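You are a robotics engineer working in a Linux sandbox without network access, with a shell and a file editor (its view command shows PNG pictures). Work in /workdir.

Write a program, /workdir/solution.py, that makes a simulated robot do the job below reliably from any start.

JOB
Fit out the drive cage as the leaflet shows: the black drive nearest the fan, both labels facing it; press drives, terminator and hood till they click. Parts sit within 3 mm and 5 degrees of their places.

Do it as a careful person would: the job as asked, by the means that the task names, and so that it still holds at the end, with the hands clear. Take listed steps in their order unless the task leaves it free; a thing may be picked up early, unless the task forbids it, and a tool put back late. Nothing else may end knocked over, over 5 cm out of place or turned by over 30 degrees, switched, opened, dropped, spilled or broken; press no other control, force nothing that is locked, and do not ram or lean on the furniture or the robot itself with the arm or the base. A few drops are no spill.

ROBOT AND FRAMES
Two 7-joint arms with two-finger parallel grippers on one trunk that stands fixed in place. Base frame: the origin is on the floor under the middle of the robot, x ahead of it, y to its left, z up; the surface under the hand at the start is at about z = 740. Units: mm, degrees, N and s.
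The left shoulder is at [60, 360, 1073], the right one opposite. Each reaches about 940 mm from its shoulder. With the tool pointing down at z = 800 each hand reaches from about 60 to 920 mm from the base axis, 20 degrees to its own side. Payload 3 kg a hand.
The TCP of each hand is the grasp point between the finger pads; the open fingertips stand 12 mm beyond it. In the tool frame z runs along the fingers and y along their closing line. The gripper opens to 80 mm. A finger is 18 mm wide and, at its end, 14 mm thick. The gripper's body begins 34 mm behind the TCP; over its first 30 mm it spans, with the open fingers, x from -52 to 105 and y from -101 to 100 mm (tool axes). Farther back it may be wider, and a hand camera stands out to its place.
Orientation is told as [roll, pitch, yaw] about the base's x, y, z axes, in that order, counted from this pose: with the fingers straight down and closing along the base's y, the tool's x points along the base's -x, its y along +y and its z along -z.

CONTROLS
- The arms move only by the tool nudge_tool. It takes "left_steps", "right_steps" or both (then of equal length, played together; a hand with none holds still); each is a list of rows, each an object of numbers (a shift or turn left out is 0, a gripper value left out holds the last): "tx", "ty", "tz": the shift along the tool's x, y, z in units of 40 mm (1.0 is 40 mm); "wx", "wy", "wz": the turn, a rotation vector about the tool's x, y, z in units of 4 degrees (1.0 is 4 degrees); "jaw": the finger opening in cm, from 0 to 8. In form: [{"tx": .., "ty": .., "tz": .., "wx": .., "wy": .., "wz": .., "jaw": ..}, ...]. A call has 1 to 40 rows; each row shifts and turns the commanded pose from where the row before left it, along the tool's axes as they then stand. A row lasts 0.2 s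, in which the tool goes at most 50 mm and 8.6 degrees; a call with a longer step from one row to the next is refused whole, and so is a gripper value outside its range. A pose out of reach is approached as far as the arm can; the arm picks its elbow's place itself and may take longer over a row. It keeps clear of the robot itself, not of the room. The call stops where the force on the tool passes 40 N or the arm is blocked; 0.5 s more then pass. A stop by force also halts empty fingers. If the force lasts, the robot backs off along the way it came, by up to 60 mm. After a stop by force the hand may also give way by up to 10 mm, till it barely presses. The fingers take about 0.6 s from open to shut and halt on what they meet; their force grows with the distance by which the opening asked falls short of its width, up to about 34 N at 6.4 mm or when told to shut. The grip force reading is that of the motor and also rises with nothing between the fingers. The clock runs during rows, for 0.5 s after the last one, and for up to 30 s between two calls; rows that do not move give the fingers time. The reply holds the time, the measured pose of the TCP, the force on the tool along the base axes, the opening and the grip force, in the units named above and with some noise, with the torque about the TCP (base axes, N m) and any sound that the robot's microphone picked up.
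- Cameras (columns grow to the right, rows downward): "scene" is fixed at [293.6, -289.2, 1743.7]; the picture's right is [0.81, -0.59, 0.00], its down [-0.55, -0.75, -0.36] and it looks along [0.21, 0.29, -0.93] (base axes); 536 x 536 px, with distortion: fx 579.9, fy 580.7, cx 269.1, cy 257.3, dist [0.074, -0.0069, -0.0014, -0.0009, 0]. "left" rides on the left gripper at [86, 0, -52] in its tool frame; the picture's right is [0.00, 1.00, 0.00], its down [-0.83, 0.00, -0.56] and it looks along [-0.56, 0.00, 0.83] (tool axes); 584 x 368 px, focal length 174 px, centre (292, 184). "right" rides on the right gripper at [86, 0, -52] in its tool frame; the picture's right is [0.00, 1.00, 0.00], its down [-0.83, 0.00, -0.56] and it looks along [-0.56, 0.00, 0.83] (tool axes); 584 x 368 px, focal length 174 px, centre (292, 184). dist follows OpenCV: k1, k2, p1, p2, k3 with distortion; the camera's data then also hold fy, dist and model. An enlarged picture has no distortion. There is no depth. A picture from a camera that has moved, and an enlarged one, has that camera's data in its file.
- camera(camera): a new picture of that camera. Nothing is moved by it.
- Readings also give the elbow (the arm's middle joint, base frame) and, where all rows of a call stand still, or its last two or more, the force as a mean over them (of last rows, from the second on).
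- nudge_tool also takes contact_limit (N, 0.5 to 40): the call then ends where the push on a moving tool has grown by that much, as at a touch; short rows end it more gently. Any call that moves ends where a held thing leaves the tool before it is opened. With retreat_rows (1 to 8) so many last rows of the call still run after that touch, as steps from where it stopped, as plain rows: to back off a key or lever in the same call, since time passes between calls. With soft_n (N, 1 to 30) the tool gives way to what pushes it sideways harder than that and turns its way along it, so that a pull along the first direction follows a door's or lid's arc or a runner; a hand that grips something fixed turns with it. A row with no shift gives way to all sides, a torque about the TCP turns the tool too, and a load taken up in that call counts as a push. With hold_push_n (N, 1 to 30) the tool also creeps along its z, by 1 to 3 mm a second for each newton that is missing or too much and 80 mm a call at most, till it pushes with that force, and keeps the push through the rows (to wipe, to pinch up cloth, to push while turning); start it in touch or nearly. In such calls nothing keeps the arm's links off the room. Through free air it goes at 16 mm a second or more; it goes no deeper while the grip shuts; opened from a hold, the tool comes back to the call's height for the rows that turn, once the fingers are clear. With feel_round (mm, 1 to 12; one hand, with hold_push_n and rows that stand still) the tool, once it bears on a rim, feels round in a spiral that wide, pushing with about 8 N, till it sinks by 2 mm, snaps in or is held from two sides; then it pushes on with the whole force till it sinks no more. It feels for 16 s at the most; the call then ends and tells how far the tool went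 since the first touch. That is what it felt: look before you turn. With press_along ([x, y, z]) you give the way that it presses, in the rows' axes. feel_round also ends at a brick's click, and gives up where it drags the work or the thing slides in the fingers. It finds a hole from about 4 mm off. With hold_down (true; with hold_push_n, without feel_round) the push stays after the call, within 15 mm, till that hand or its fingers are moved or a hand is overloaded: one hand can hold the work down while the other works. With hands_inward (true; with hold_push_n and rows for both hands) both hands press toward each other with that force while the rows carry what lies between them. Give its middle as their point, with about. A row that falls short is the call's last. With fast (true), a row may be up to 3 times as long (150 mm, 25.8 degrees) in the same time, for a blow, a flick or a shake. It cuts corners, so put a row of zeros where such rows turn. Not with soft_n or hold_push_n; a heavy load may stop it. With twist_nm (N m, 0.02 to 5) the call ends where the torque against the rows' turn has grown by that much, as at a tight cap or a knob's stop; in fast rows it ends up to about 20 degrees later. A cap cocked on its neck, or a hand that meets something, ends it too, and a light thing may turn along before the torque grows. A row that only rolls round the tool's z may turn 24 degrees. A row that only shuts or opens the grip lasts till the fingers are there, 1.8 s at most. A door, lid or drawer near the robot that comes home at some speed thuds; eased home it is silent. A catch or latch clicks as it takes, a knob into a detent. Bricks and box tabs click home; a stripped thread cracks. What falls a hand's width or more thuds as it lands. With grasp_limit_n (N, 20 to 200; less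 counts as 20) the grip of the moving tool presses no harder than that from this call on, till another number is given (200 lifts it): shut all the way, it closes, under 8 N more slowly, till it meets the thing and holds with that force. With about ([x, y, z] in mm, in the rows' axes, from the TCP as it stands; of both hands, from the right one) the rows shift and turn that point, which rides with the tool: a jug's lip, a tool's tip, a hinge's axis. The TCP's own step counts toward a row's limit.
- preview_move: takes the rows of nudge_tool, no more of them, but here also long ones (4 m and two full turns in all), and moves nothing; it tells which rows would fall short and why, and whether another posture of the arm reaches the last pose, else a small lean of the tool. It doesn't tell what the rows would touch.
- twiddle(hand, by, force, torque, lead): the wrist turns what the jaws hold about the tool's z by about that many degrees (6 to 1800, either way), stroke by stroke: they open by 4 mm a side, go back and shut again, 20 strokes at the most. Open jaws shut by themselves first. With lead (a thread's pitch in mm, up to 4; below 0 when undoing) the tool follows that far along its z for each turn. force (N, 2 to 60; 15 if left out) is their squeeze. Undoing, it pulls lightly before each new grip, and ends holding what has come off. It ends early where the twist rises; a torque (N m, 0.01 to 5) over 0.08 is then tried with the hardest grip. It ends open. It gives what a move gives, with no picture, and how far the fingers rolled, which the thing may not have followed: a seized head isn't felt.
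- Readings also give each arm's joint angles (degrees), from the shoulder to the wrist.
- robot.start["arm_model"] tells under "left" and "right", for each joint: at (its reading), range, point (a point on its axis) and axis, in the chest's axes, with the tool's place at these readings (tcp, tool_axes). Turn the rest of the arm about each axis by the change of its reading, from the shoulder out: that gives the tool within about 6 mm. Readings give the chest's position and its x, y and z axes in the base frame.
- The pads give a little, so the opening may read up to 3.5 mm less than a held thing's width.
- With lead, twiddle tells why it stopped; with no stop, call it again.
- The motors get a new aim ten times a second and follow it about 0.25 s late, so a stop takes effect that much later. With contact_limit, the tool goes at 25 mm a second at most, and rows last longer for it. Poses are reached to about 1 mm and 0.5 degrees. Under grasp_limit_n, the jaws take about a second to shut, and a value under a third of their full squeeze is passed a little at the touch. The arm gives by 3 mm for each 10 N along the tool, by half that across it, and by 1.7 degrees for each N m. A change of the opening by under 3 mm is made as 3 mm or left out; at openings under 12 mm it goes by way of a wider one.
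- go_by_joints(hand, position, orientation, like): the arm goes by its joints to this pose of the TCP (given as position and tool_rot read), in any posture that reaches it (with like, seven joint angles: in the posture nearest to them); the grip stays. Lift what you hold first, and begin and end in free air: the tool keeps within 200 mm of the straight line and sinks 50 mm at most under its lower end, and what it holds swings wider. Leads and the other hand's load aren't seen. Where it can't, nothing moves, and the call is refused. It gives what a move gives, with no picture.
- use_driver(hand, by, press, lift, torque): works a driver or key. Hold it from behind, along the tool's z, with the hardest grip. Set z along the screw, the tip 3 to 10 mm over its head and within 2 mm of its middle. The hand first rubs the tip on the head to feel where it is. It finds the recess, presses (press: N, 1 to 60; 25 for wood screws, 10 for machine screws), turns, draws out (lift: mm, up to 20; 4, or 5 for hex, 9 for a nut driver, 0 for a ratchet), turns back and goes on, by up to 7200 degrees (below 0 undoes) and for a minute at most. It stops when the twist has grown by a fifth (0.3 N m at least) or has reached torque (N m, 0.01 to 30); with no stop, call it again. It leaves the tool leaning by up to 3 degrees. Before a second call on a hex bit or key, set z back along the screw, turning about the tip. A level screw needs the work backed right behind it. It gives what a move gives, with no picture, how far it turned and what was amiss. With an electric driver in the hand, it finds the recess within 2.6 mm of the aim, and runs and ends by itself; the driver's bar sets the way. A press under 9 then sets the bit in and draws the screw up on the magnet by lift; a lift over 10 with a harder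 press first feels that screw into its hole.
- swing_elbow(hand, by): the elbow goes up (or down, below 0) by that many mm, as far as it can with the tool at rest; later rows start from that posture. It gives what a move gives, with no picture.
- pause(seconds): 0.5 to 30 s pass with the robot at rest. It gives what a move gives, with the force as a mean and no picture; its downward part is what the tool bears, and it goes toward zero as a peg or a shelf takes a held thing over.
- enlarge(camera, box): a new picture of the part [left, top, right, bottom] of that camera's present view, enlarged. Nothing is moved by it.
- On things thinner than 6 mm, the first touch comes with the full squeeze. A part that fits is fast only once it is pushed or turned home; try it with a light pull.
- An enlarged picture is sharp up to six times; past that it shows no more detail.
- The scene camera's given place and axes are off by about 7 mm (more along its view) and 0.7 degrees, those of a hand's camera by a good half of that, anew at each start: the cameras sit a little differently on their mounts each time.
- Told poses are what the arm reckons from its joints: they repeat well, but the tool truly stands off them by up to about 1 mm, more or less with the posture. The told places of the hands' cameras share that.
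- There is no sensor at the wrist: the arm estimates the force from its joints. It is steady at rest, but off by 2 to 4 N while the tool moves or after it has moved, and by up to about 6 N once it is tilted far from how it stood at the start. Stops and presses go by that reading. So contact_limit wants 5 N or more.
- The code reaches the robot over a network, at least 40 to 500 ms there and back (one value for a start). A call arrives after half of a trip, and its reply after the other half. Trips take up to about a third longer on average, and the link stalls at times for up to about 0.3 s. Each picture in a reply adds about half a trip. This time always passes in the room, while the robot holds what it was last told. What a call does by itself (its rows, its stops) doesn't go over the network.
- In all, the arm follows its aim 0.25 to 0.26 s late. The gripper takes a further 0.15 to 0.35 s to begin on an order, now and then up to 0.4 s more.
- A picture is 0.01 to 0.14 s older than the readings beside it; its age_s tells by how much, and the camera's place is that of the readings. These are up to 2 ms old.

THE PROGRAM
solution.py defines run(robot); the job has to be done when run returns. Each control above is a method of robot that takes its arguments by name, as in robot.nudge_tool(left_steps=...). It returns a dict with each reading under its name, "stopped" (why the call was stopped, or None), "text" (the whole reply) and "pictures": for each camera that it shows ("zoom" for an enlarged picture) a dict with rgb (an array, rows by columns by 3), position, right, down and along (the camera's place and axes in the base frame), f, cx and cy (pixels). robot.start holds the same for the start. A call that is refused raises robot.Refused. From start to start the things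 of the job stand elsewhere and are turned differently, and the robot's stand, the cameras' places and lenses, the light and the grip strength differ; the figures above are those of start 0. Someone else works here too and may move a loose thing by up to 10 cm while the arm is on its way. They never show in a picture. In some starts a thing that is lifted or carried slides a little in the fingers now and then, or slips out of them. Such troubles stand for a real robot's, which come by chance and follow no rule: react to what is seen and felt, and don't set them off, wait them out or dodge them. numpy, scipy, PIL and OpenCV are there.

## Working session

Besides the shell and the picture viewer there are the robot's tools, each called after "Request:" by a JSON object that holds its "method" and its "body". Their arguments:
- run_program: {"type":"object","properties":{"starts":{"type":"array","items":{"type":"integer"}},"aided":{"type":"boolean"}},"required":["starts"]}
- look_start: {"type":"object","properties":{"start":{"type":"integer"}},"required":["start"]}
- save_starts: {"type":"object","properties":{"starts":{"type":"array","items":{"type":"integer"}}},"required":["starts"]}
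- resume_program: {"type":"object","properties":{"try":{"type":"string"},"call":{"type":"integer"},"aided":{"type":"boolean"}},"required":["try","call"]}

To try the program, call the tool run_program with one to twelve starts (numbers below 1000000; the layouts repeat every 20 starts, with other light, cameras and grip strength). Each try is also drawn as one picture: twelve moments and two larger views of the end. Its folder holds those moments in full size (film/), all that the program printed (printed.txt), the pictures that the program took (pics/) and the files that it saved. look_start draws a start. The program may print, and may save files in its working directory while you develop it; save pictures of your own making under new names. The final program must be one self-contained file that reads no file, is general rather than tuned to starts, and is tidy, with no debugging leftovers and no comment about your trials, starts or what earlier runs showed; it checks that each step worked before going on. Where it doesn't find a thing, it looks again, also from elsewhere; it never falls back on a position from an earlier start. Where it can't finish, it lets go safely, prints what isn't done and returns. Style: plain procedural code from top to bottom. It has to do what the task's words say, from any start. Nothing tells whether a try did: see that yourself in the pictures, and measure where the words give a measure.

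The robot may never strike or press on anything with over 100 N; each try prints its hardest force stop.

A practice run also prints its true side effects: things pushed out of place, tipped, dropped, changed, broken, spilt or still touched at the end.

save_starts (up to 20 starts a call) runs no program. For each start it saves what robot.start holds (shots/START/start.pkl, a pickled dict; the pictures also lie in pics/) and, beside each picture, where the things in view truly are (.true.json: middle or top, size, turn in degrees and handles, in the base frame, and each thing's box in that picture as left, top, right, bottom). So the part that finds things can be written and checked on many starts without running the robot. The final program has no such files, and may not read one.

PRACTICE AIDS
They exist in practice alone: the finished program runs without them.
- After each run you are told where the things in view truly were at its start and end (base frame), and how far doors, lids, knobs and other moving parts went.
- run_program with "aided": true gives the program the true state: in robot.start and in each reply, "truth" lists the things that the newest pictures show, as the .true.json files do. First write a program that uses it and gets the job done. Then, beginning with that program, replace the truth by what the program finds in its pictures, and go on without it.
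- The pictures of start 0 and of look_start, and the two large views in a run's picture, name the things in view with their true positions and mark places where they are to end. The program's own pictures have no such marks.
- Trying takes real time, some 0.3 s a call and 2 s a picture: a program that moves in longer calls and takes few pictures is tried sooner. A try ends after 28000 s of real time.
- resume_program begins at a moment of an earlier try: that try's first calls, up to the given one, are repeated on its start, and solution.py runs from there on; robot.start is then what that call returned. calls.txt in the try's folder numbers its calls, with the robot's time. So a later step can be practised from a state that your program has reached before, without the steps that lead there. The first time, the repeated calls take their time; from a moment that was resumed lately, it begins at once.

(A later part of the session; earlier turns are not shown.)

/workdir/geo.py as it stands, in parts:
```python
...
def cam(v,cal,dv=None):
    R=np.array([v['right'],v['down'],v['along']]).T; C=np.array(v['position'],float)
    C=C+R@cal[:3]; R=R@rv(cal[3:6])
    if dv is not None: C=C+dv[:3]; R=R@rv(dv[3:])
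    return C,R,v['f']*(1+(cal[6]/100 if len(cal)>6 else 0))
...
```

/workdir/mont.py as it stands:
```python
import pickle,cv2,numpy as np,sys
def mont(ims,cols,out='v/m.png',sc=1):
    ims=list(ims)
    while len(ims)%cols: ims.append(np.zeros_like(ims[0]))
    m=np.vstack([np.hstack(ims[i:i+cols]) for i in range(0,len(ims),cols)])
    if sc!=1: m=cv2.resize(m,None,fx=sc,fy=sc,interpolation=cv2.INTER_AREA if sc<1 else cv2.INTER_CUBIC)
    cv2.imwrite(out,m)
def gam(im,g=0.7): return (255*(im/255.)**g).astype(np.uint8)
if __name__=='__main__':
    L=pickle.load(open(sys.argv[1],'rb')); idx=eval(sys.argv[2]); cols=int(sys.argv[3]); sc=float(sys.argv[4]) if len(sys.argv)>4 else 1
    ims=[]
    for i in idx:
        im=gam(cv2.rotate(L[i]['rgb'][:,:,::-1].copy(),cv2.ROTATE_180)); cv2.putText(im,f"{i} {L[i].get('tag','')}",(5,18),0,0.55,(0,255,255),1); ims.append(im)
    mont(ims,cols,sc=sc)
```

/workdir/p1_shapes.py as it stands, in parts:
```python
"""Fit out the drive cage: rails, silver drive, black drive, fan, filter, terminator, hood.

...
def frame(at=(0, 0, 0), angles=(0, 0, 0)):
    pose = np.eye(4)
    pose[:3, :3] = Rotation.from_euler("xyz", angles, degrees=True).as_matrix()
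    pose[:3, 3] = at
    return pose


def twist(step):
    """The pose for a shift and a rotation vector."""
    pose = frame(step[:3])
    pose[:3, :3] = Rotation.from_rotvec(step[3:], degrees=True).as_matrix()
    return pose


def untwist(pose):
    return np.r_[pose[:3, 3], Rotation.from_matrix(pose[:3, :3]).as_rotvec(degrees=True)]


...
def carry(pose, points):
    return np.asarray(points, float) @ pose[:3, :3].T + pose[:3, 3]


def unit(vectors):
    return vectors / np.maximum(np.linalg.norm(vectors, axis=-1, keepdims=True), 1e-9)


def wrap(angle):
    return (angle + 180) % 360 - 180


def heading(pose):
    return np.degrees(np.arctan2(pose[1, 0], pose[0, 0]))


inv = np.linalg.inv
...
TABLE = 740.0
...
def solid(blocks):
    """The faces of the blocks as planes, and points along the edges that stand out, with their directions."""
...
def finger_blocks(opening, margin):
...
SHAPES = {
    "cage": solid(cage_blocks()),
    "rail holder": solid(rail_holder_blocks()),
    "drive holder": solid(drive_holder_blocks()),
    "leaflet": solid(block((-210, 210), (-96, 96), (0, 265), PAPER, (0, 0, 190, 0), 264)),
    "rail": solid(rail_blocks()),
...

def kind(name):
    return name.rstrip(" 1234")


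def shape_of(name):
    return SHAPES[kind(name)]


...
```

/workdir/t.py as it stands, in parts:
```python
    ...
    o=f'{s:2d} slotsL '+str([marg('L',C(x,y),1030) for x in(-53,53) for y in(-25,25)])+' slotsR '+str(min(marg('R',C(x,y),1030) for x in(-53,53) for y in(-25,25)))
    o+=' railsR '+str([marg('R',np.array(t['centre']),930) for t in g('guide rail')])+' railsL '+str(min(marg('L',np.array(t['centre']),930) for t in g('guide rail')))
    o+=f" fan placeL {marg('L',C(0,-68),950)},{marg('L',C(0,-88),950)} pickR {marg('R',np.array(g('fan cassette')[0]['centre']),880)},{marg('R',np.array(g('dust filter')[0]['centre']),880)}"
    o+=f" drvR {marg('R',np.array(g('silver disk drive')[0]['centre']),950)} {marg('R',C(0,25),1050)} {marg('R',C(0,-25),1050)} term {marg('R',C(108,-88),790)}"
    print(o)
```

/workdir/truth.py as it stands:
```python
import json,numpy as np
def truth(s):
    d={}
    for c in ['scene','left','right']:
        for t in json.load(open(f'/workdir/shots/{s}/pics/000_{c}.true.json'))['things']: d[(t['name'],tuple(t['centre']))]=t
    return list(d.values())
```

View /workdir/v/a.png

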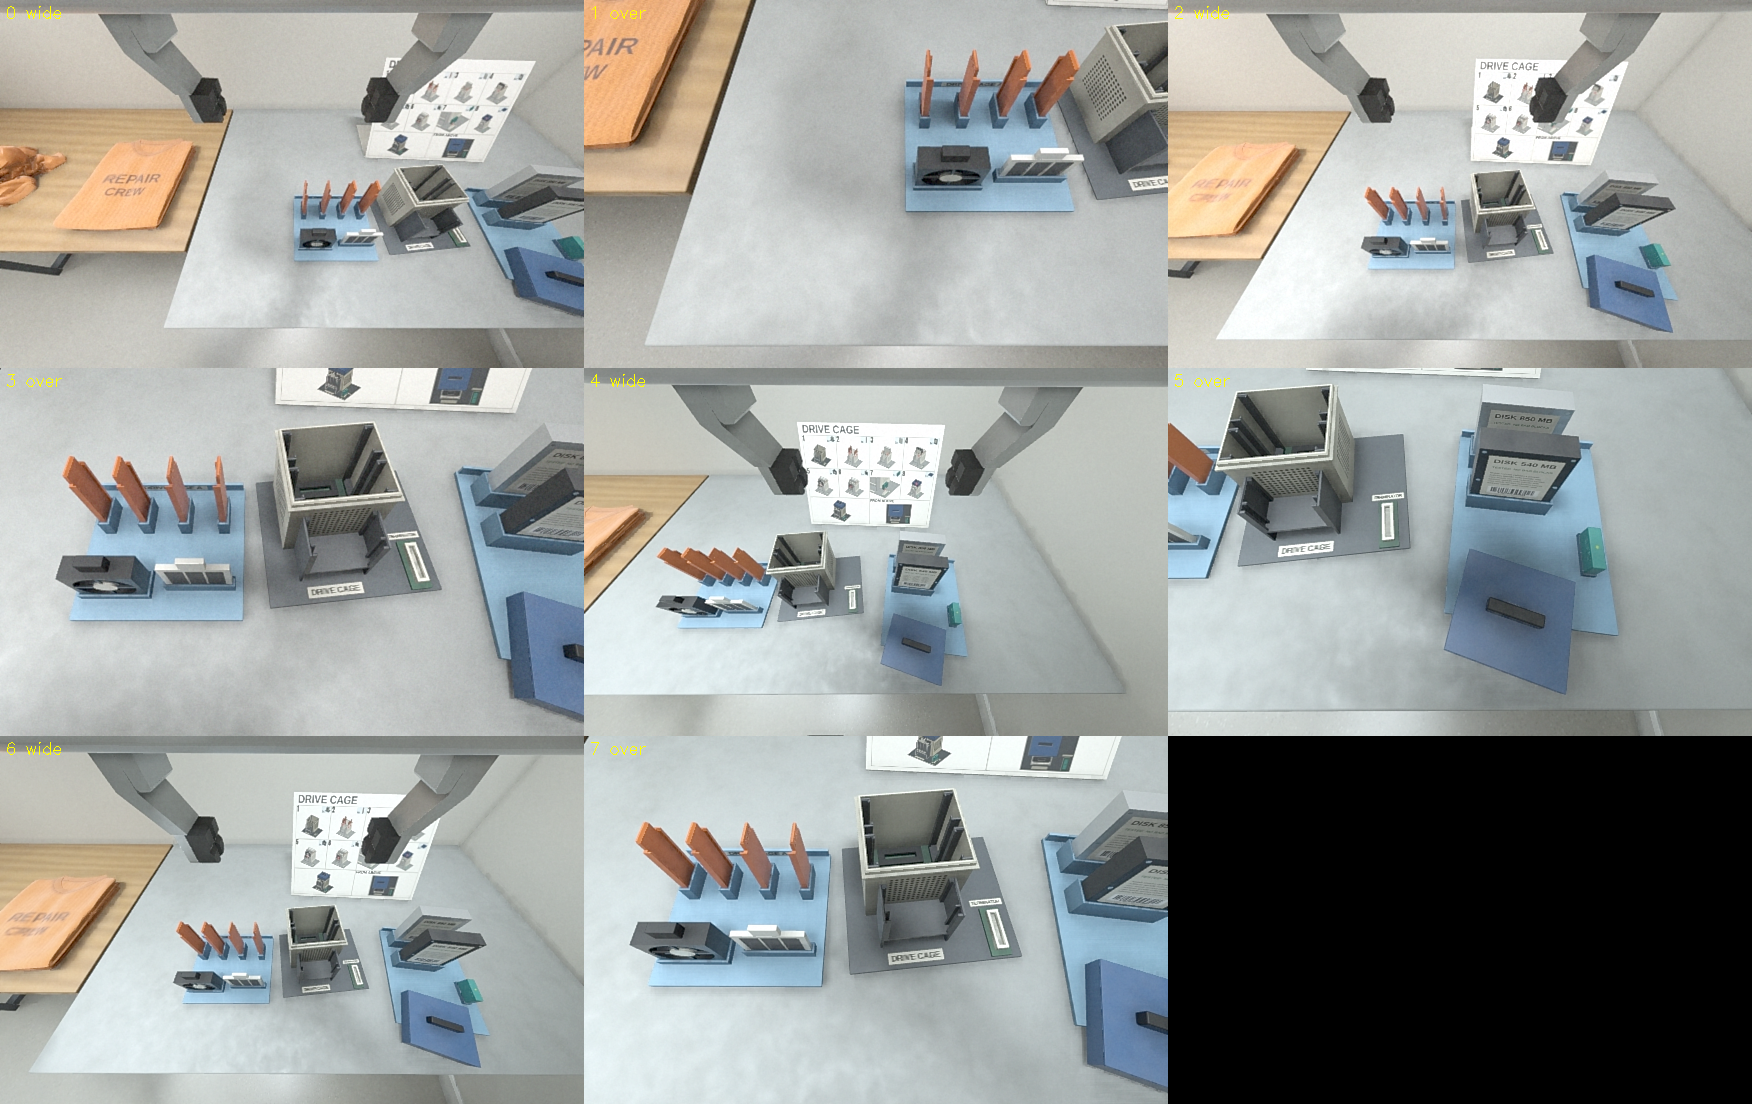

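View /workdir/v/b.png

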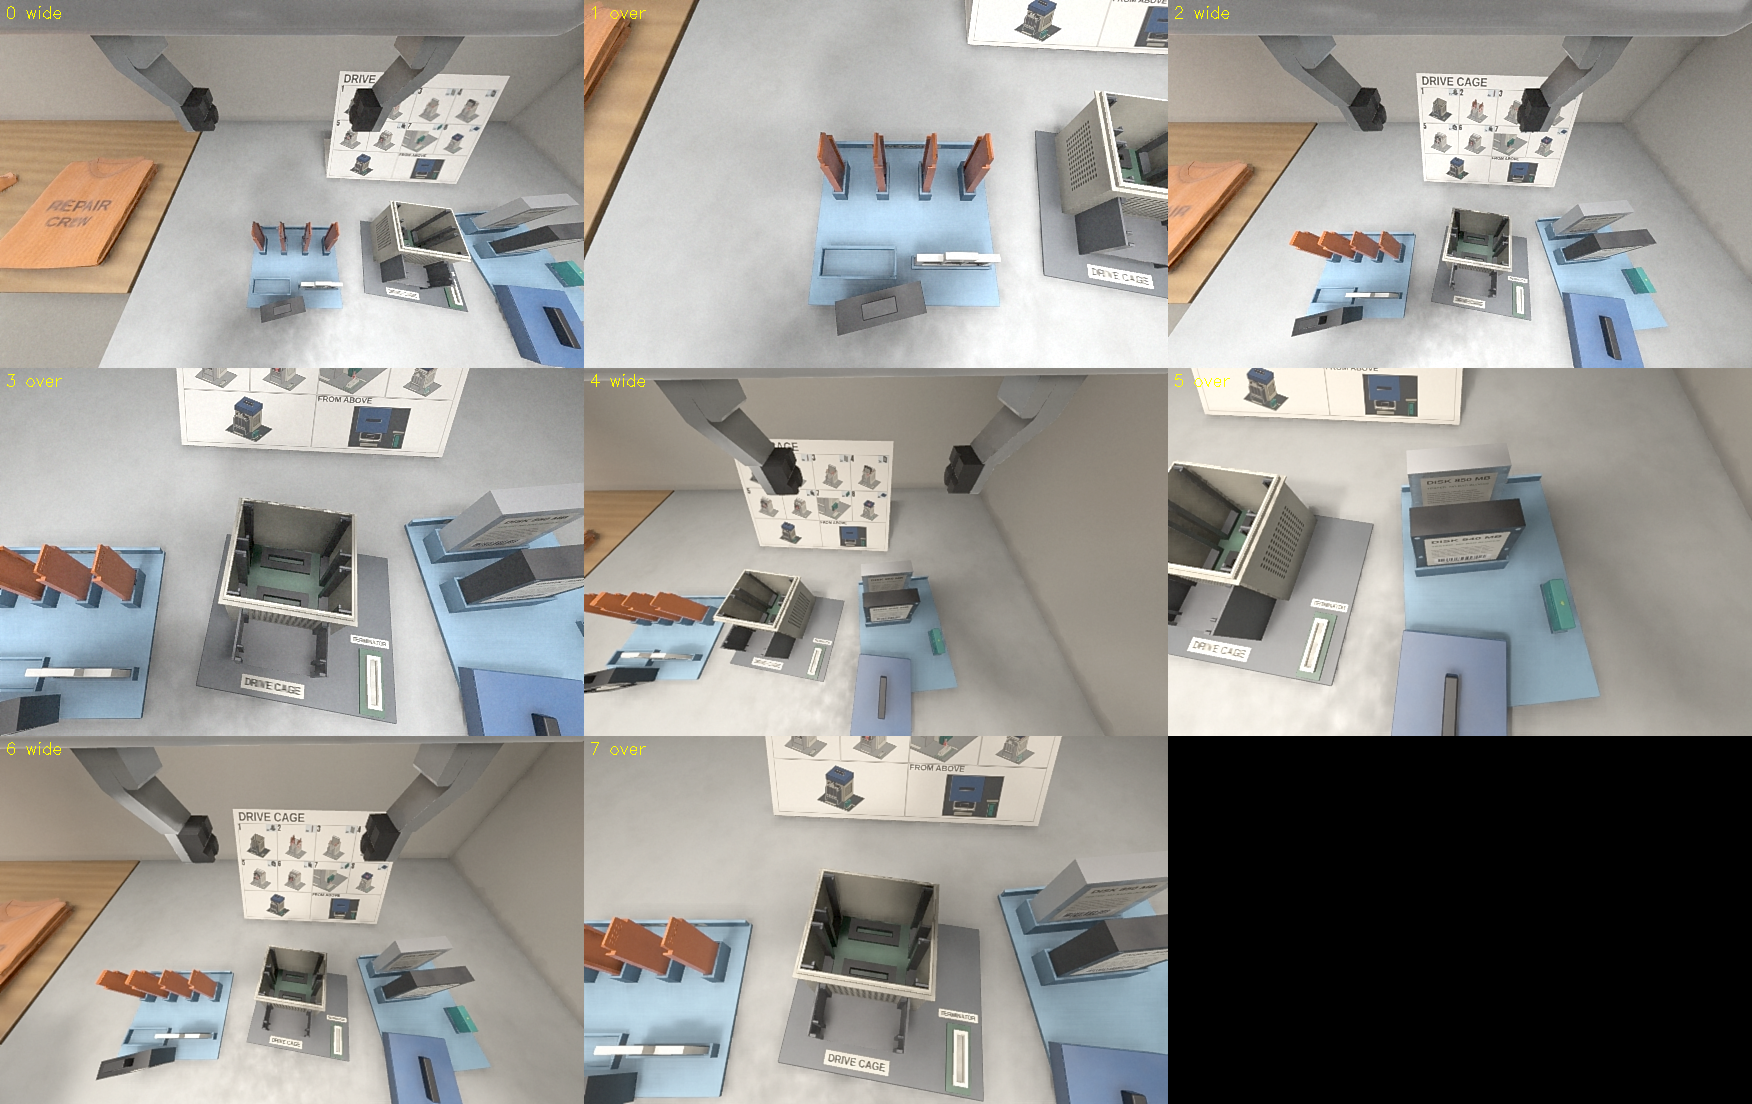

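View /workdir/start0/pics/000_scene.png

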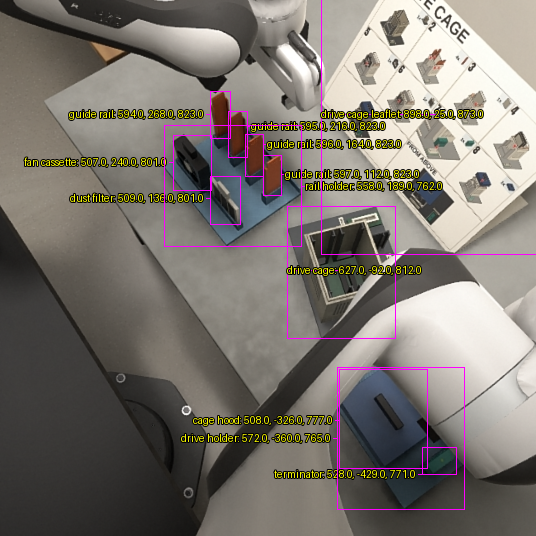

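```bash
cd /workdir && cat > p2_vision.py <<'EOF'


# --------------------------------------------------------------------------------------------- vision


def prepare(shot, pose, screen):
    """A picture with its gradients. `screen` lists the shapes, with poses, that ride in front of the camera."""
    image = cv2.GaussianBlur(np.log(shot["rgb"].astype(np.float32) + 14), (0, 0), .8)
    slopes = [cv2.Sobel(image, -1, *axis, scale=1 / 8) for axis in ((1, 0), (0, 1))]
    grain = np.percentile(np.sqrt((slopes[0] ** 2 + slopes[1] ** 2).mean(2)), 35)
    return dict(rgb=shot["rgb"], slopes=slopes, faint=.008 + 2 * grain, pose=pose, screen=screen, f=shot["f"],
                centre=np.array([shot["cx"], shot["cy"]]) - .5, size=np.array(shot["rgb"].shape[1::-1]))


def project(picture, points):
    local = carry(inv(picture["pose"]), points)
    return picture["centre"] + picture["f"] * local[..., :2] / np.maximum(local[..., 2:], 1)


def sample(image, pixels):
    return cv2.remap(image, pixels.astype(np.float32), None, cv2.INTER_LINEAR, borderMode=cv2.BORDER_CONSTANT)


def cast(scene, origin, rays):
    """How far each ray goes into the scene, and the shaded colour that it meets there."""
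    depth, colour = np.full(len(rays), np.inf), np.full((len(rays), 3), np.nan)
    for shape, pose in scene:
        middle = carry(pose, (shape["low"] + shape["high"]) / 2) - origin
        radius = np.linalg.norm(shape["high"] - shape["low"]) / 2
        near = np.flatnonzero(np.linalg.norm(np.cross(rays, middle), axis=1) < radius)
        normals = shape["normals"] @ pose[:3, :3].T
        gap = (shape["offsets"] + normals @ (pose[:3, 3] - origin)).astype(np.float32)
        slope = (normals @ rays[near].T + 1e-9).astype(np.float32)
        length = gap[:, :, None] / slope
        entries = np.where(slope < 0, length, 0)
        enter, leave = entries.max(1), np.where(slope < 0, np.inf, length).min(1)
        enter[(enter > leave) | (enter <= 0)] = np.inf
        hit = np.flatnonzero(enter.min(0) < depth[near])
        first = enter[:, hit].argmin(0)
        facing = normals[first, entries[first, :, hit].argmax(1)]
        depth[near[hit]] = enter[first, hit]
        colour[near[hit]] = shape["colours"][first] * (.6 + .4 * facing[:, 2:])
    return depth, colour


def edges_in(picture, shape, pose, scene):
    """The edge points that should show: place, pixel, normal in the picture, and the step in colour across them."""
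    eye, scene = picture["pose"][:3, 3], scene + picture["screen"] + [(shape, pose)]
    points, along = carry(pose, shape["points"]), shape["along"] @ pose[:3, :3].T
    pixels = project(picture, points)
    tangent = project(picture, points + along) - pixels
    span = np.linalg.norm(points - eye, axis=1)
    keep = np.flatnonzero((np.abs(pixels - picture["size"] / 2) < picture["size"] / 2 - 4).all(1)
                          & (np.linalg.norm(tangent, axis=1) > .12 * picture["f"] / span))
    keep = keep[np.linspace(0, len(keep) - 1, min(len(keep), 2200)).astype(int)]
    keep = keep[cast(scene, eye, unit(points[keep] - eye))[0] > span[keep] - .3]
    normal = unit(tangent[keep]) @ [[0, 1], [-1, 0]]
    beside = (pixels[keep] + np.multiply.outer((-1.5, -.3, .3, 1.5), normal)).reshape(-1, 2)
    rays = unit(np.c_[(beside - picture["centre"]) / picture["f"], np.ones(len(beside))]) @ picture["pose"][:3, :3].T
    shade = np.log(cast(scene, eye, rays)[1] + 14).reshape(4, -1, 3)
    step = np.nan_to_num(shade[3] - shade[0])
    own = np.nan_to_num(np.abs(shade[2] - shade[1]).mean(1), nan=.4)
    crowd = np.nan_to_num(np.abs(shade[1] - shade[0]).mean(1)) + np.nan_to_num(np.abs(shade[3] - shade[2]).mean(1))
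    return points[keep], pixels[keep], normal, step, np.clip(own / .4, .25, 1) * (own + .03) / (own + .03 + 2 * crowd)


def matches(picture, pixels, normal, step, reach):
    """The clearest edges of the picture across each point: their offsets in pixels and their strengths."""
    offsets = np.arange(-reach, reach + 1.)
    tangent = normal @ [[0, 1], [-1, 0]]
    spots = pixels[:, None] + offsets[:, None] * normal[:, None]
    gx, gy = (sum(sample(s, spots + k * tangent[:, None]) for k in (-1.5, 0, 1.5)) / 3 for s in picture["slopes"])
    across, along = (gx * v[:, :1, None] + gy * v[:, 1:, None] for v in (normal, tangent))
    size = np.sqrt((across ** 2).mean(2))
    clear = np.maximum(size - 1.5 * np.sqrt((along ** 2).mean(2)), 0) ** 2
    agree = (unit(across) * unit(step)[:, None]).sum(2)
    doubt = np.clip(np.linalg.norm(step, axis=1, keepdims=True) - .3, 0, .8) * np.clip(.4 - agree, 0, 1)
    before, peak, after = size[:, :-2], size[:, 1:-1], size[:, 2:]
    strength = (clear / (clear + picture["faint"] ** 2) * (1 - doubt))[:, 1:-1] * (peak > before) * (peak >= after)
    place = offsets[1:-1] + np.clip((after - before) / np.maximum(4 * peak - 2 * after - 2 * before, 1e-9), -.5, .5)
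    best = np.argsort(-strength, axis=1)[:, :6]
    return np.take_along_axis(place, best, 1), np.take_along_axis(strength, best, 1)


def fit(shape, guess, pictures, scene, spread, axes=None):
    """Lay the shape's edges on those of the pictures; gives the pose and the share of edges found.

    `spread` is the doubt about the guess, as three shifts and three turns in the frame `axes`.
    """
    if axes is None:
        axes = guess @ frame((shape["low"] + shape["high"]) / 2)
    spread, total, share = np.array(spread, float), np.zeros(6), 0
    for scale in (1, .2, .05):
        moved = [axes @ twist(total + nudge) @ inv(axes) for nudge in np.r_[np.zeros((1, 6)), np.diag(spread) / 100]]
        parts = []
        for picture in pictures:
            points, pixels, normal, step, weight = edges_in(picture, shape, moved[0] @ guess, scene)
            if len(points):
                rate = np.stack([((project(picture, carry(m @ inv(moved[0]), points)) - pixels) * normal).sum(1) * 100
                                 for m in moved[1:]], 1)
                reach = int(np.clip(2.5 * scale * np.linalg.norm(rate, axis=1).max(), 5, 70))
                parts.append((rate, weight, *matches(picture, pixels, normal, step, reach)))
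        if sum(part[1].sum() for part in parts) < 10:
            return guess, 0
        change, share = best_change(*map(np.concatenate, zip(*parts)), total / spread, scale)
        total += change * spread
    return axes @ twist(total) @ inv(axes) @ guess, share


def best_change(rate, weight, places, strengths, gone, scale):
    """The change of pose, in units of its doubt, that puts most points on edges: drawn by lot, then refined."""
    def agreement(changes, width, rows=slice(None)):
        miss = places[rows] - (changes @ rate[rows].T)[:, :, None]
        return strengths[rows] * np.exp(-.5 * (miss / width) ** 2), miss

    def share(changes, width, rows=slice(None)):
        return agreement(changes, width, rows)[0].max(2) @ weight[rows] / weight[rows].sum()

    width = max(1.5, .18 * scale * np.linalg.norm(rate, axis=1).mean())
    changes = np.zeros((1, 6))
    if scale > .1:
        drawn = np.random.default_rng(0).normal(size=(int(2000 * scale), 6)) * scale
        merit = share(drawn, width, slice(None, None, 1 + len(rate) // 200))
        changes = np.r_[changes, drawn[np.argsort(-merit)[:int(4 + 16 * scale)]]]
    for width in np.r_[np.geomspace(width, 1, 8), .8, .8]:
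        pull, miss = agreement(changes, width)
        trust = pull * (weight * 300 / weight.sum() / width ** 2)[:, None] / (pull.sum(2, keepdims=True) + .15)
        normal = (rate.T * trust.sum(2)[:, None]) @ rate + np.eye(6)
        changes += np.linalg.solve(normal, ((trust * miss).sum(2) @ rate - changes - gone)[:, :, None])[:, :, 0]
    shares = share(changes, 1.2)
    best = np.argmax(shares - .002 * ((changes + gone) ** 2).sum(1))
    return changes[best], shares[best]


def search(shape, height, picture, around, radius, count):
    """Likely poses of an upright shape with its origin at this height, by its level edges as seen from above."""
    above = np.array([0, 0, 1e4])
    span = np.linalg.norm(shape["points"] - above, axis=1)
    top = np.flatnonzero((cast([(shape, np.eye(4))], above, unit(shape["points"] - above))[0] > span - 3)
                         & (np.abs(shape["along"][:, 2]) < .01))
    top = top[np.linspace(0, len(top) - 1, min(len(top), 200)).astype(int)]
    points, lengthwise = shape["points"][top], np.abs(shape["along"][top, 0]) > .5
    extent = np.linalg.norm(points[:, :2], axis=1).max()
    cell = np.clip(extent / 55, 1.2, 2.5)
    inner, rim = int(radius / cell), int(extent / cell) + 2
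    grid = np.stack(np.meshgrid(*[np.arange(-inner - rim, inner + rim + 1) * cell] * 2), 2) + around[:2]
    levels = np.round(points[:, 2] / 3).astype(int)
    layers = {}
    for level in set(levels):
        spots = project(picture, np.dstack([grid, np.full(grid.shape[:2], height + 3. * level)]))
        gx, gy = (sample(s, spots) for s in picture["slopes"])
        dx, dy = (gx * d[..., :1] + gy * d[..., 1:] for d in np.gradient(spots, axis=(1, 0)))
        turn = ((dx + 1j * dy) ** 2).sum(2)
        power = (gx ** 2 + gy ** 2).mean(2)
        layers[level] = (turn / (np.abs(turn) + 1e-12) * power / (power + 4 * picture["faint"] ** 2)).astype(np.complex64)
    found = []
    for yaw in np.arange(0, 360, 3):
        score, answers = np.zeros((2 * inner + 1,) * 2, np.float32), {}
        for level, layer in layers.items():
            aligned = (layer * np.complex64(np.exp(-2j * np.radians(yaw)))).real
            for flag in (False, True):
                answer = np.maximum(-aligned if flag else aligned, 0)
                answers[level, flag] = cv2.dilate(answer * answer * answer, np.ones((3, 3)))
        shifts = np.round(carry(frame(angles=(0, 0, yaw)), points)[:, :2] / cell).astype(int) + rim
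        for (x, y), level, flag in zip(shifts, levels, lengthwise):
            score += answers[level, flag][y:y + len(score), x:x + len(score)]
        score = cv2.GaussianBlur(score, (0, 0), .8)
        for y, x in np.argwhere((score == cv2.dilate(score, np.ones((9, 9)))) & (score > .7 * score.max())):
            found.append((score[y, x], yaw, *grid[y + rim, x + rim]))
    poses = []
    for _, yaw, x, y in sorted(found, reverse=True):
        if all(np.hypot(*(pose[:2, 3] - (x, y))) > 10 or abs(wrap(heading(pose) - yaw)) > 15 for pose in poses):
            poses.append(frame((x, y, height), (0, 0, yaw)))
        if len(poses) == count:
            break
    return poses
EOF
cat > tv.py <<'EOF'
import pickle,time,sys
exec(open('p1_shapes.py').read()+open('p2_vision.py').read())
from truth import truth
from mont import mont,gam
def pic_of(v,opening=80):
    P=np.eye(4);P[:3,:3]=Rotation.from_matrix(np.array([v['right'],v['down'],v['along']]).T).as_matrix();P[:3,3]=v['position']
    T=np.eye(4);T[:3,3]=v['tcp'][0];T[:3,:3]=v['tcp'][1]
    return prepare(v,P,[(FING,T)])
FING=solid(finger_blocks(80,2))
NAMES={'drive cage':'cage','rail holder':'rail holder','drive holder':'drive holder','silver disk drive':'silver drive','black disk drive':'black drive','fan cassette':'fan','dust filter':'filter','terminator':'terminator','cage hood':'hood','guide rail':'rail','drive cage leaflet':'leaflet'}
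def tpose(t):
    n=NAMES[t['name']];s=SHAPES[n];yaw=t['yaw']+(180 if n=='rail' else 0)
    c=(s['low']+s['high'])/2
    return n,frame(t['centre'],(0,0,yaw))@frame(-c)
def draw(pic,items,scene=[],sc=1.5):
    im=cv2.resize(gam(pic['rgb'][:,:,::-1].copy()),None,fx=sc,fy=sc,interpolation=cv2.INTER_CUBIC)
    for shape,pose in items:
        pts,px,n,step,w=edges_in(pic,shape,pose,scene)
        if not len(px): continue
        pl,st=matches(pic,px,n,step,5);ok=(st*np.exp(-.5*(pl/1.2)**2)).max(1)
        for p,o,ww in zip(px,ok,w):
            q=((p+.5)*sc-.5)
            cv2.circle(im,(int(q[0]*16),int(q[1]*16)),int(8+10*ww),(0,255,0) if o>.4 else (0,0,255),-1,cv2.LINE_AA,4)
    return cv2.rotate(im,cv2.ROTATE_180)
if __name__=='__main__':
    print({k:(len(s['points']),len(s['normals'])) for k,s in SHAPES.items()})
    for s in (2,3,5,7,10,12,14,15):
        L=pickle.load(open(f'runs/007_start{s}/views.pkl','rb'))
        T={}
        for v in L:
            for t in v['truth']:
                if t['name'] in NAMES: n,p=tpose(t);T[n]=p
        for n,i,ar,h in (('cage',2,(650,0),0),('cage',3,(650,0),0),('rail holder',0,(620,250),0),('drive holder',4,(620,-280),0),('hood',4,(560,-280),9.5),('fan',0,(560,250),9.5)):
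            pic=pic_of(L[i]);t0=time.time()
            c=search(SHAPES[n],TABLE+h,pic,np.array(ar),250,6);t1=time.time()
            f=[fit(SHAPES[n],p,[pic],[],(4,4,4,.5,.5,2)) for p in c]
            out=[]
            for p,q in f:
                e=untwist(inv(T[n])@p);out.append(f"{q:.2f}({np.hypot(*e[:2]):.0f},{wrap(heading(p)-heading(T[n])):.0f})")
            print(s,n,i,f'{t1-t0:.1f}s {time.time()-t1:.1f}s',' '.join(out))
EOF
python3 tv.py
```

```text
{'cage': (3978, 78), 'rail holder': (1870, 26), 'drive holder': (1304, 14), 'leaflet': (556, 2), 'rail': (362, 6), 'silver drive': (504, 3), 'black drive': (504, 3), 'fan': (360, 2), 'filter': (314, 2), 'terminator': (230, 2), 'hood': (618, 6)}
2 cage 2 0.9s 0.8s 0.67(3,-0) 0.43(4,179) 0.29(87,179) 0.29(184,174) 0.25(19,86) 0.21(97,89)
2 cage 3 0.9s 0.9s 0.70(2,-0) 0.46(3,180) 0.25(95,179) 0.23(197,175) 0.24(95,173) 0.25(47,-175)
2 rail holder 0 0.6s 0.7s 0.53(2,0) 0.52(2,0) 0.24(38,-2) 0.37(56,1) 0.24(17,-13) 0.33(6,7)
2 drive holder 4 0.5s 0.6s 0.39(29,0) 0.44(16,-1) 0.38(68,-4) 0.50(4,-0) 0.35(71,-4) 0.36(296,103)
2 hood 4 0.9s 0.4s 0.85(2,0) 0.85(2,-180) 0.52(183,12) 0.52(183,-168) 0.40(323,113) 0.40(323,-67)
2 fan 0 0.9s 0.3s 0.77(5,1) 0.77(5,-179) 0.37(89,3) 0.40(89,-178) 0.36(118,2) 0.36(118,-178)
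3 cage 2 1.0s 0.8s 0.70(2,0) 0.39(2,-180) 0.30(24,-90) 0.70(2,1) 0.20(196,18) 0.28(44,-1)
3 cage 3 0.9s 0.8s 0.72(2,0) 0.38(2,-179) 0.24(17,-90) 0.25(26,11) 0.22(18,91) 0.18(124,-87)
3 rail holder 0 0.5s 0.6s 0.50(1,-1) 0.47(11,8) 0.39(52,1) 0.31(30,90) 0.46(2,-2) 0.30(71,176)
3 drive holder 4 0.4s 0.5s 0.48(8,1) 0.42(3,8) 0.36(100,178) 0.41(68,-0) 0.35(103,-177) 0.37(66,1)
3 hood 4 0.8s 0.3s 0.70(4,1) 0.70(4,-179) 0.42(144,-178) 0.43(144,2) 0.33(110,4) 0.33(110,-176)
3 fan 0 0.8s 0.2s 0.65(1,179) 0.65(1,-1) 0.33(95,5) 0.36(91,-180) 0.37(112,-0) 0.37(112,180)
5 cage 2 0.9s 0.7s 0.69(5,0) 0.25(231,99) 0.29(33,7) 0.39(11,179) 0.23(227,109) 0.69(5,0)
5 cage 3 0.9s 0.7s 0.71(5,0) 0.40(8,-180) 0.70(5,0) 0.23(236,101) 0.30(26,-0) 0.20(33,7)
5 rail holder 0 0.5s 0.6s 0.51(6,0) 0.40(16,-1) 0.28(38,83) 0.35(14,-15) 0.50(5,0) 0.24(22,179)Traceback (most recent call last):
  File "/workdir/tv.py", line 39, in <module>
    e=untwist(inv(T[n])@p);out.append(f"{q:.2f}({np.hypot(*e[:2]):.0f},{wrap(heading(p)-heading(T[n])):.0f})")
                  ~^^^
KeyError: 'drive holder'
```

```bash
cd /workdir && python3 - <<'EOF'
import re
s=open('p1_shapes.py').read()
s=s.replace('''def kind(name):''','''STOCK = {
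    "rail holder": {**{f"rail {i + 1}": frame((x, 37.7, 9.7), (0, 0, 180 * (x > 0)))
                       for i, x in enumerate((-78, -26, 26, 78))},
                    "fan": frame((-52, -50.3, 9.6)), "filter": frame((52, -50.3, 9.6))},
    "drive holder": {"silver drive": frame((-30, 85, 18)), "black drive": frame((-30, 25, 18)),
                     "terminator": frame((72.2, -40, 20)), "hood": frame((-30, -65, 9.6))},
}


def joined(pieces):
    """One shape made of several, each with its pose."""
    normals = [shape["normals"] @ pose[:3, :3].T for shape, pose in pieces]
    points = np.concatenate([carry(pose, shape["points"]) for shape, pose in pieces])
    return dict(normals=np.concatenate(normals), points=points, low=points.min(0), high=points.max(0),
                offsets=np.concatenate([shape["offsets"] + n @ pose[:3, 3] for n, (shape, pose) in zip(normals, pieces)]),
                along=np.concatenate([shape["along"] @ pose[:3, :3].T for shape, pose in pieces]),
                colours=np.concatenate([shape["colours"] for shape, _ in pieces]))


def kind(name):''')
open('p1_shapes.py','w').write(s)
EOF
cat > tv2.py <<'EOF'
from tv import *
def tr(s):
    T={}
    for t in truth(s):
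        if t['name'] in NAMES: n,p=tpose(t);T[n]=p
    return T
if __name__=='__main__':
  ims=[]
  for s in (2,3,5,7,10,12,14,15):
    L=pickle.load(open(f'runs/007_start{s}/views.pkl','rb'));T=tr(s)
    for v in L:
        for t in v['truth']:
            if t['name'] in NAMES: n,p=tpose(t);T[n]=p
    for n,i,ar in (('rail holder',0,(620,250)),('drive holder',4,(620,-280))):
        sh=joined([(SHAPES[n],np.eye(4))]+[(shape_of(k),p) for k,p in STOCK[n].items() if k!='hood'])
        pic=pic_of(L[i]);t0=time.time()
        c=search(sh,TABLE,pic,np.array(ar),250,6);t1=time.time()
        f=[fit(sh,p,[pic],[],(4,4,4,.5,.5,2)) for p in c]
        out=[]
        for p,q in f:
            e=untwist(inv(T[n])@p) if n in T else np.zeros(6);out.append(f"{q:.2f}({np.hypot(*e[:2]):.0f},{e[5]:.0f})")
        print(s,n,i,f'{t1-t0:.1f}s {time.time()-t1:.1f}s',' '.join(out))
        p=max(f,key=lambda a:a[1])[0];pic=pic_of(L[i+1]);p,q=fit(sh,p,[pic],[],(3,3,3,.5,.5,1))
        if s in(2,3,5): ims.append(draw(pic,[(sh,p)]))
  mont(ims,2)
EOF
python3 tv2.py
```

```text
2 rail holder 0 0.9s 0.7s 0.63(2,0) 0.64(2,0) 0.40(54,1) 0.49(4,2) 0.40(54,-0) 0.38(51,-0)
2 drive holder 4 0.6s 0.6s 0.75(2,-0) 0.37(20,1) 0.31(261,13) 0.33(66,-2) 0.26(250,20) 0.17(324,107)
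3 rail holder 0 1.0s 0.8s 0.66(2,0) 0.46(51,0) 0.66(2,1) 0.43(50,-1) 0.52(0,2) 0.45(77,-180)
3 drive holder 4 0.7s 0.5s 0.73(5,1) 0.30(104,180) 0.30(105,-179) 0.72(5,1) 0.20(71,-177) 0.25(66,3)
5 rail holder 0 1.0s 0.7s 0.65(4,-0) 0.64(4,-0) 0.49(7,2) 0.38(57,-0) 0.30(64,-176) 0.21(30,90)
5 drive holder 4 0.7s 0.6s 0.70(3,0) 0.41(15,9) 0.31(239,75) 0.71(3,0) 0.20(175,85) 0.26(103,174)
7 rail holder 0 1.0s 0.7s 0.61(7,-0) 0.42(47,-0) 0.31(7,8) 0.23(245,89) 0.61(7,-0) 0.28(96,-6)
7 drive holder 4 0.7s 0.5s 0.75(4,0) 0.27(31,1) 0.30(256,-11) 0.20(212,76) 0.27(32,2) 0.24(246,162)
10 rail holder 0 0.9s 0.7s 0.73(8,-1) 0.73(8,-0) 0.71(7,-1) 0.21(287,74) 0.20(291,70) 0.26(245,-20)
10 drive holder 4 0.5s 0.5s 0.65(3,-0) 0.22(145,-6) 0.24(160,2) 0.27(108,176) 0.32(214,-180) 0.17(122,-5)
12 rail holder 0 0.8s 0.7s 0.72(5,-0) 0.65(5,-0) 0.35(14,9) 0.21(40,86) 0.22(24,91) 0.36(44,-6)
12 drive holder 4 0.6s 0.5s 0.73(1,-1) 0.34(264,-154) 0.27(267,-152) 0.24(253,-153) 0.32(279,-154) 0.24(263,-145)
14 rail holder 0 0.8s 0.7s 0.59(3,0) 0.38(49,0) 0.55(3,0) 0.27(101,-6) 0.25(103,-1) 0.56(2,0)
14 drive holder 4 0.6s 0.5s 0.68(4,0) 0.37(311,-108) 0.28(311,-101) 0.30(322,-115) 0.27(190,71) 0.32(287,-109)
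15 rail holder 0 0.8s 0.7s 0.55(4,-1) 0.34(51,-0) 0.40(53,-1) 0.21(19,13) 0.23(259,2) 0.15(241,6)
15 drive holder 4 0.6s 0.5s 0.78(6,-0) 0.26(32,-1) 0.23(161,63) 0.21(172,60) 0.37(69,-2) 0.22(159,64)
```

View /workdir/v/m.png

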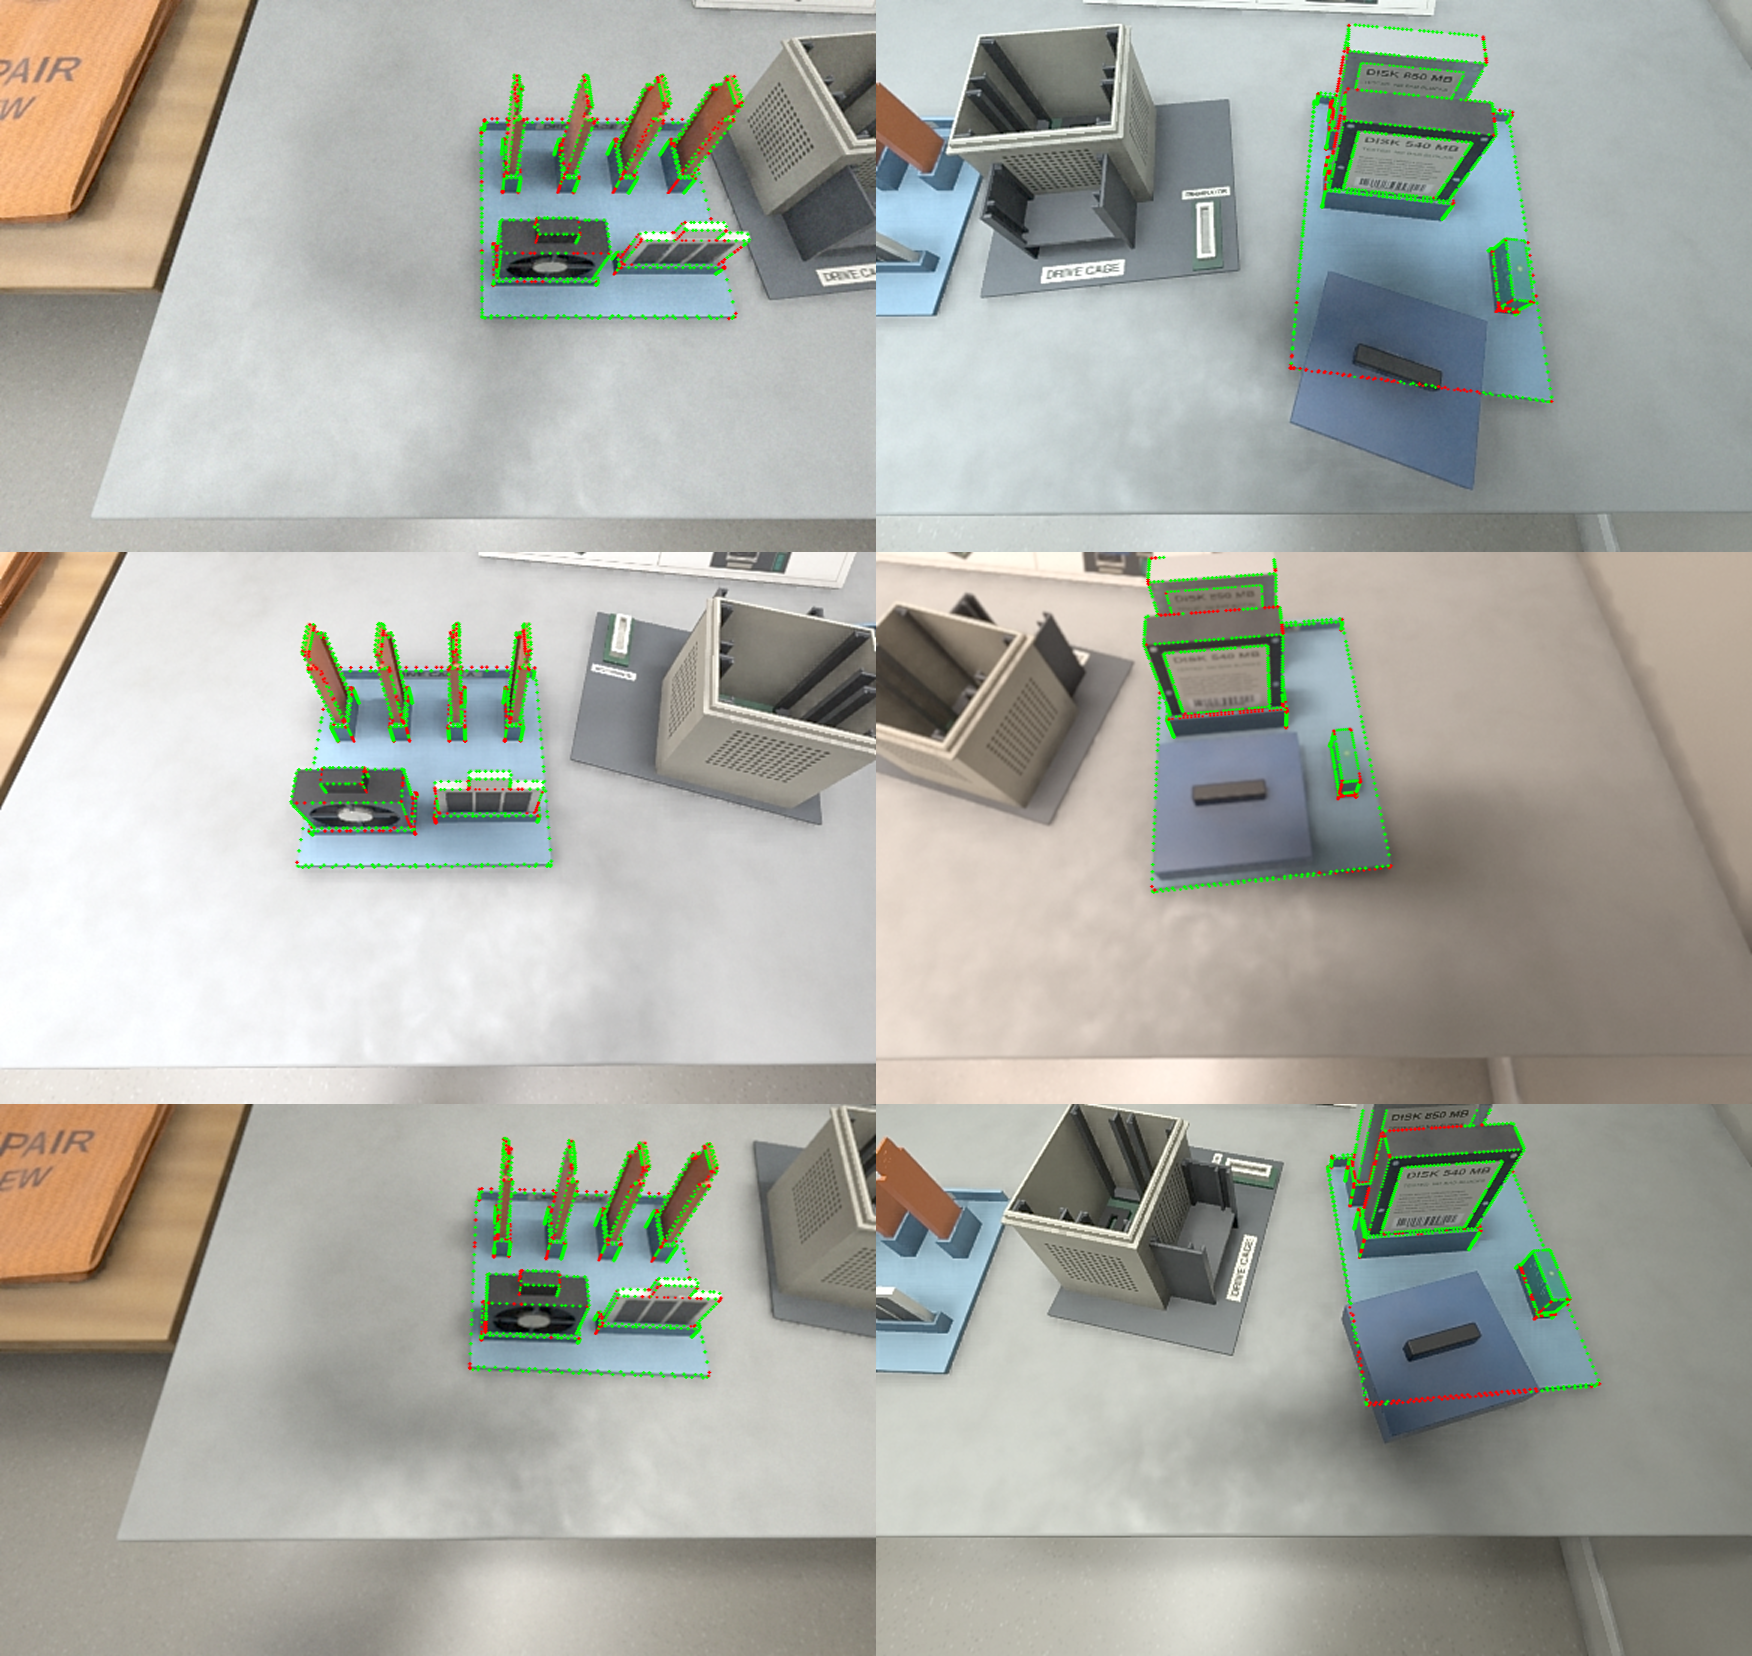

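```bash
cd /workdir && python3 mont.py runs/004_start1/views.pkl 'range(36)' 6 0.55
```

```text
(no output)
```

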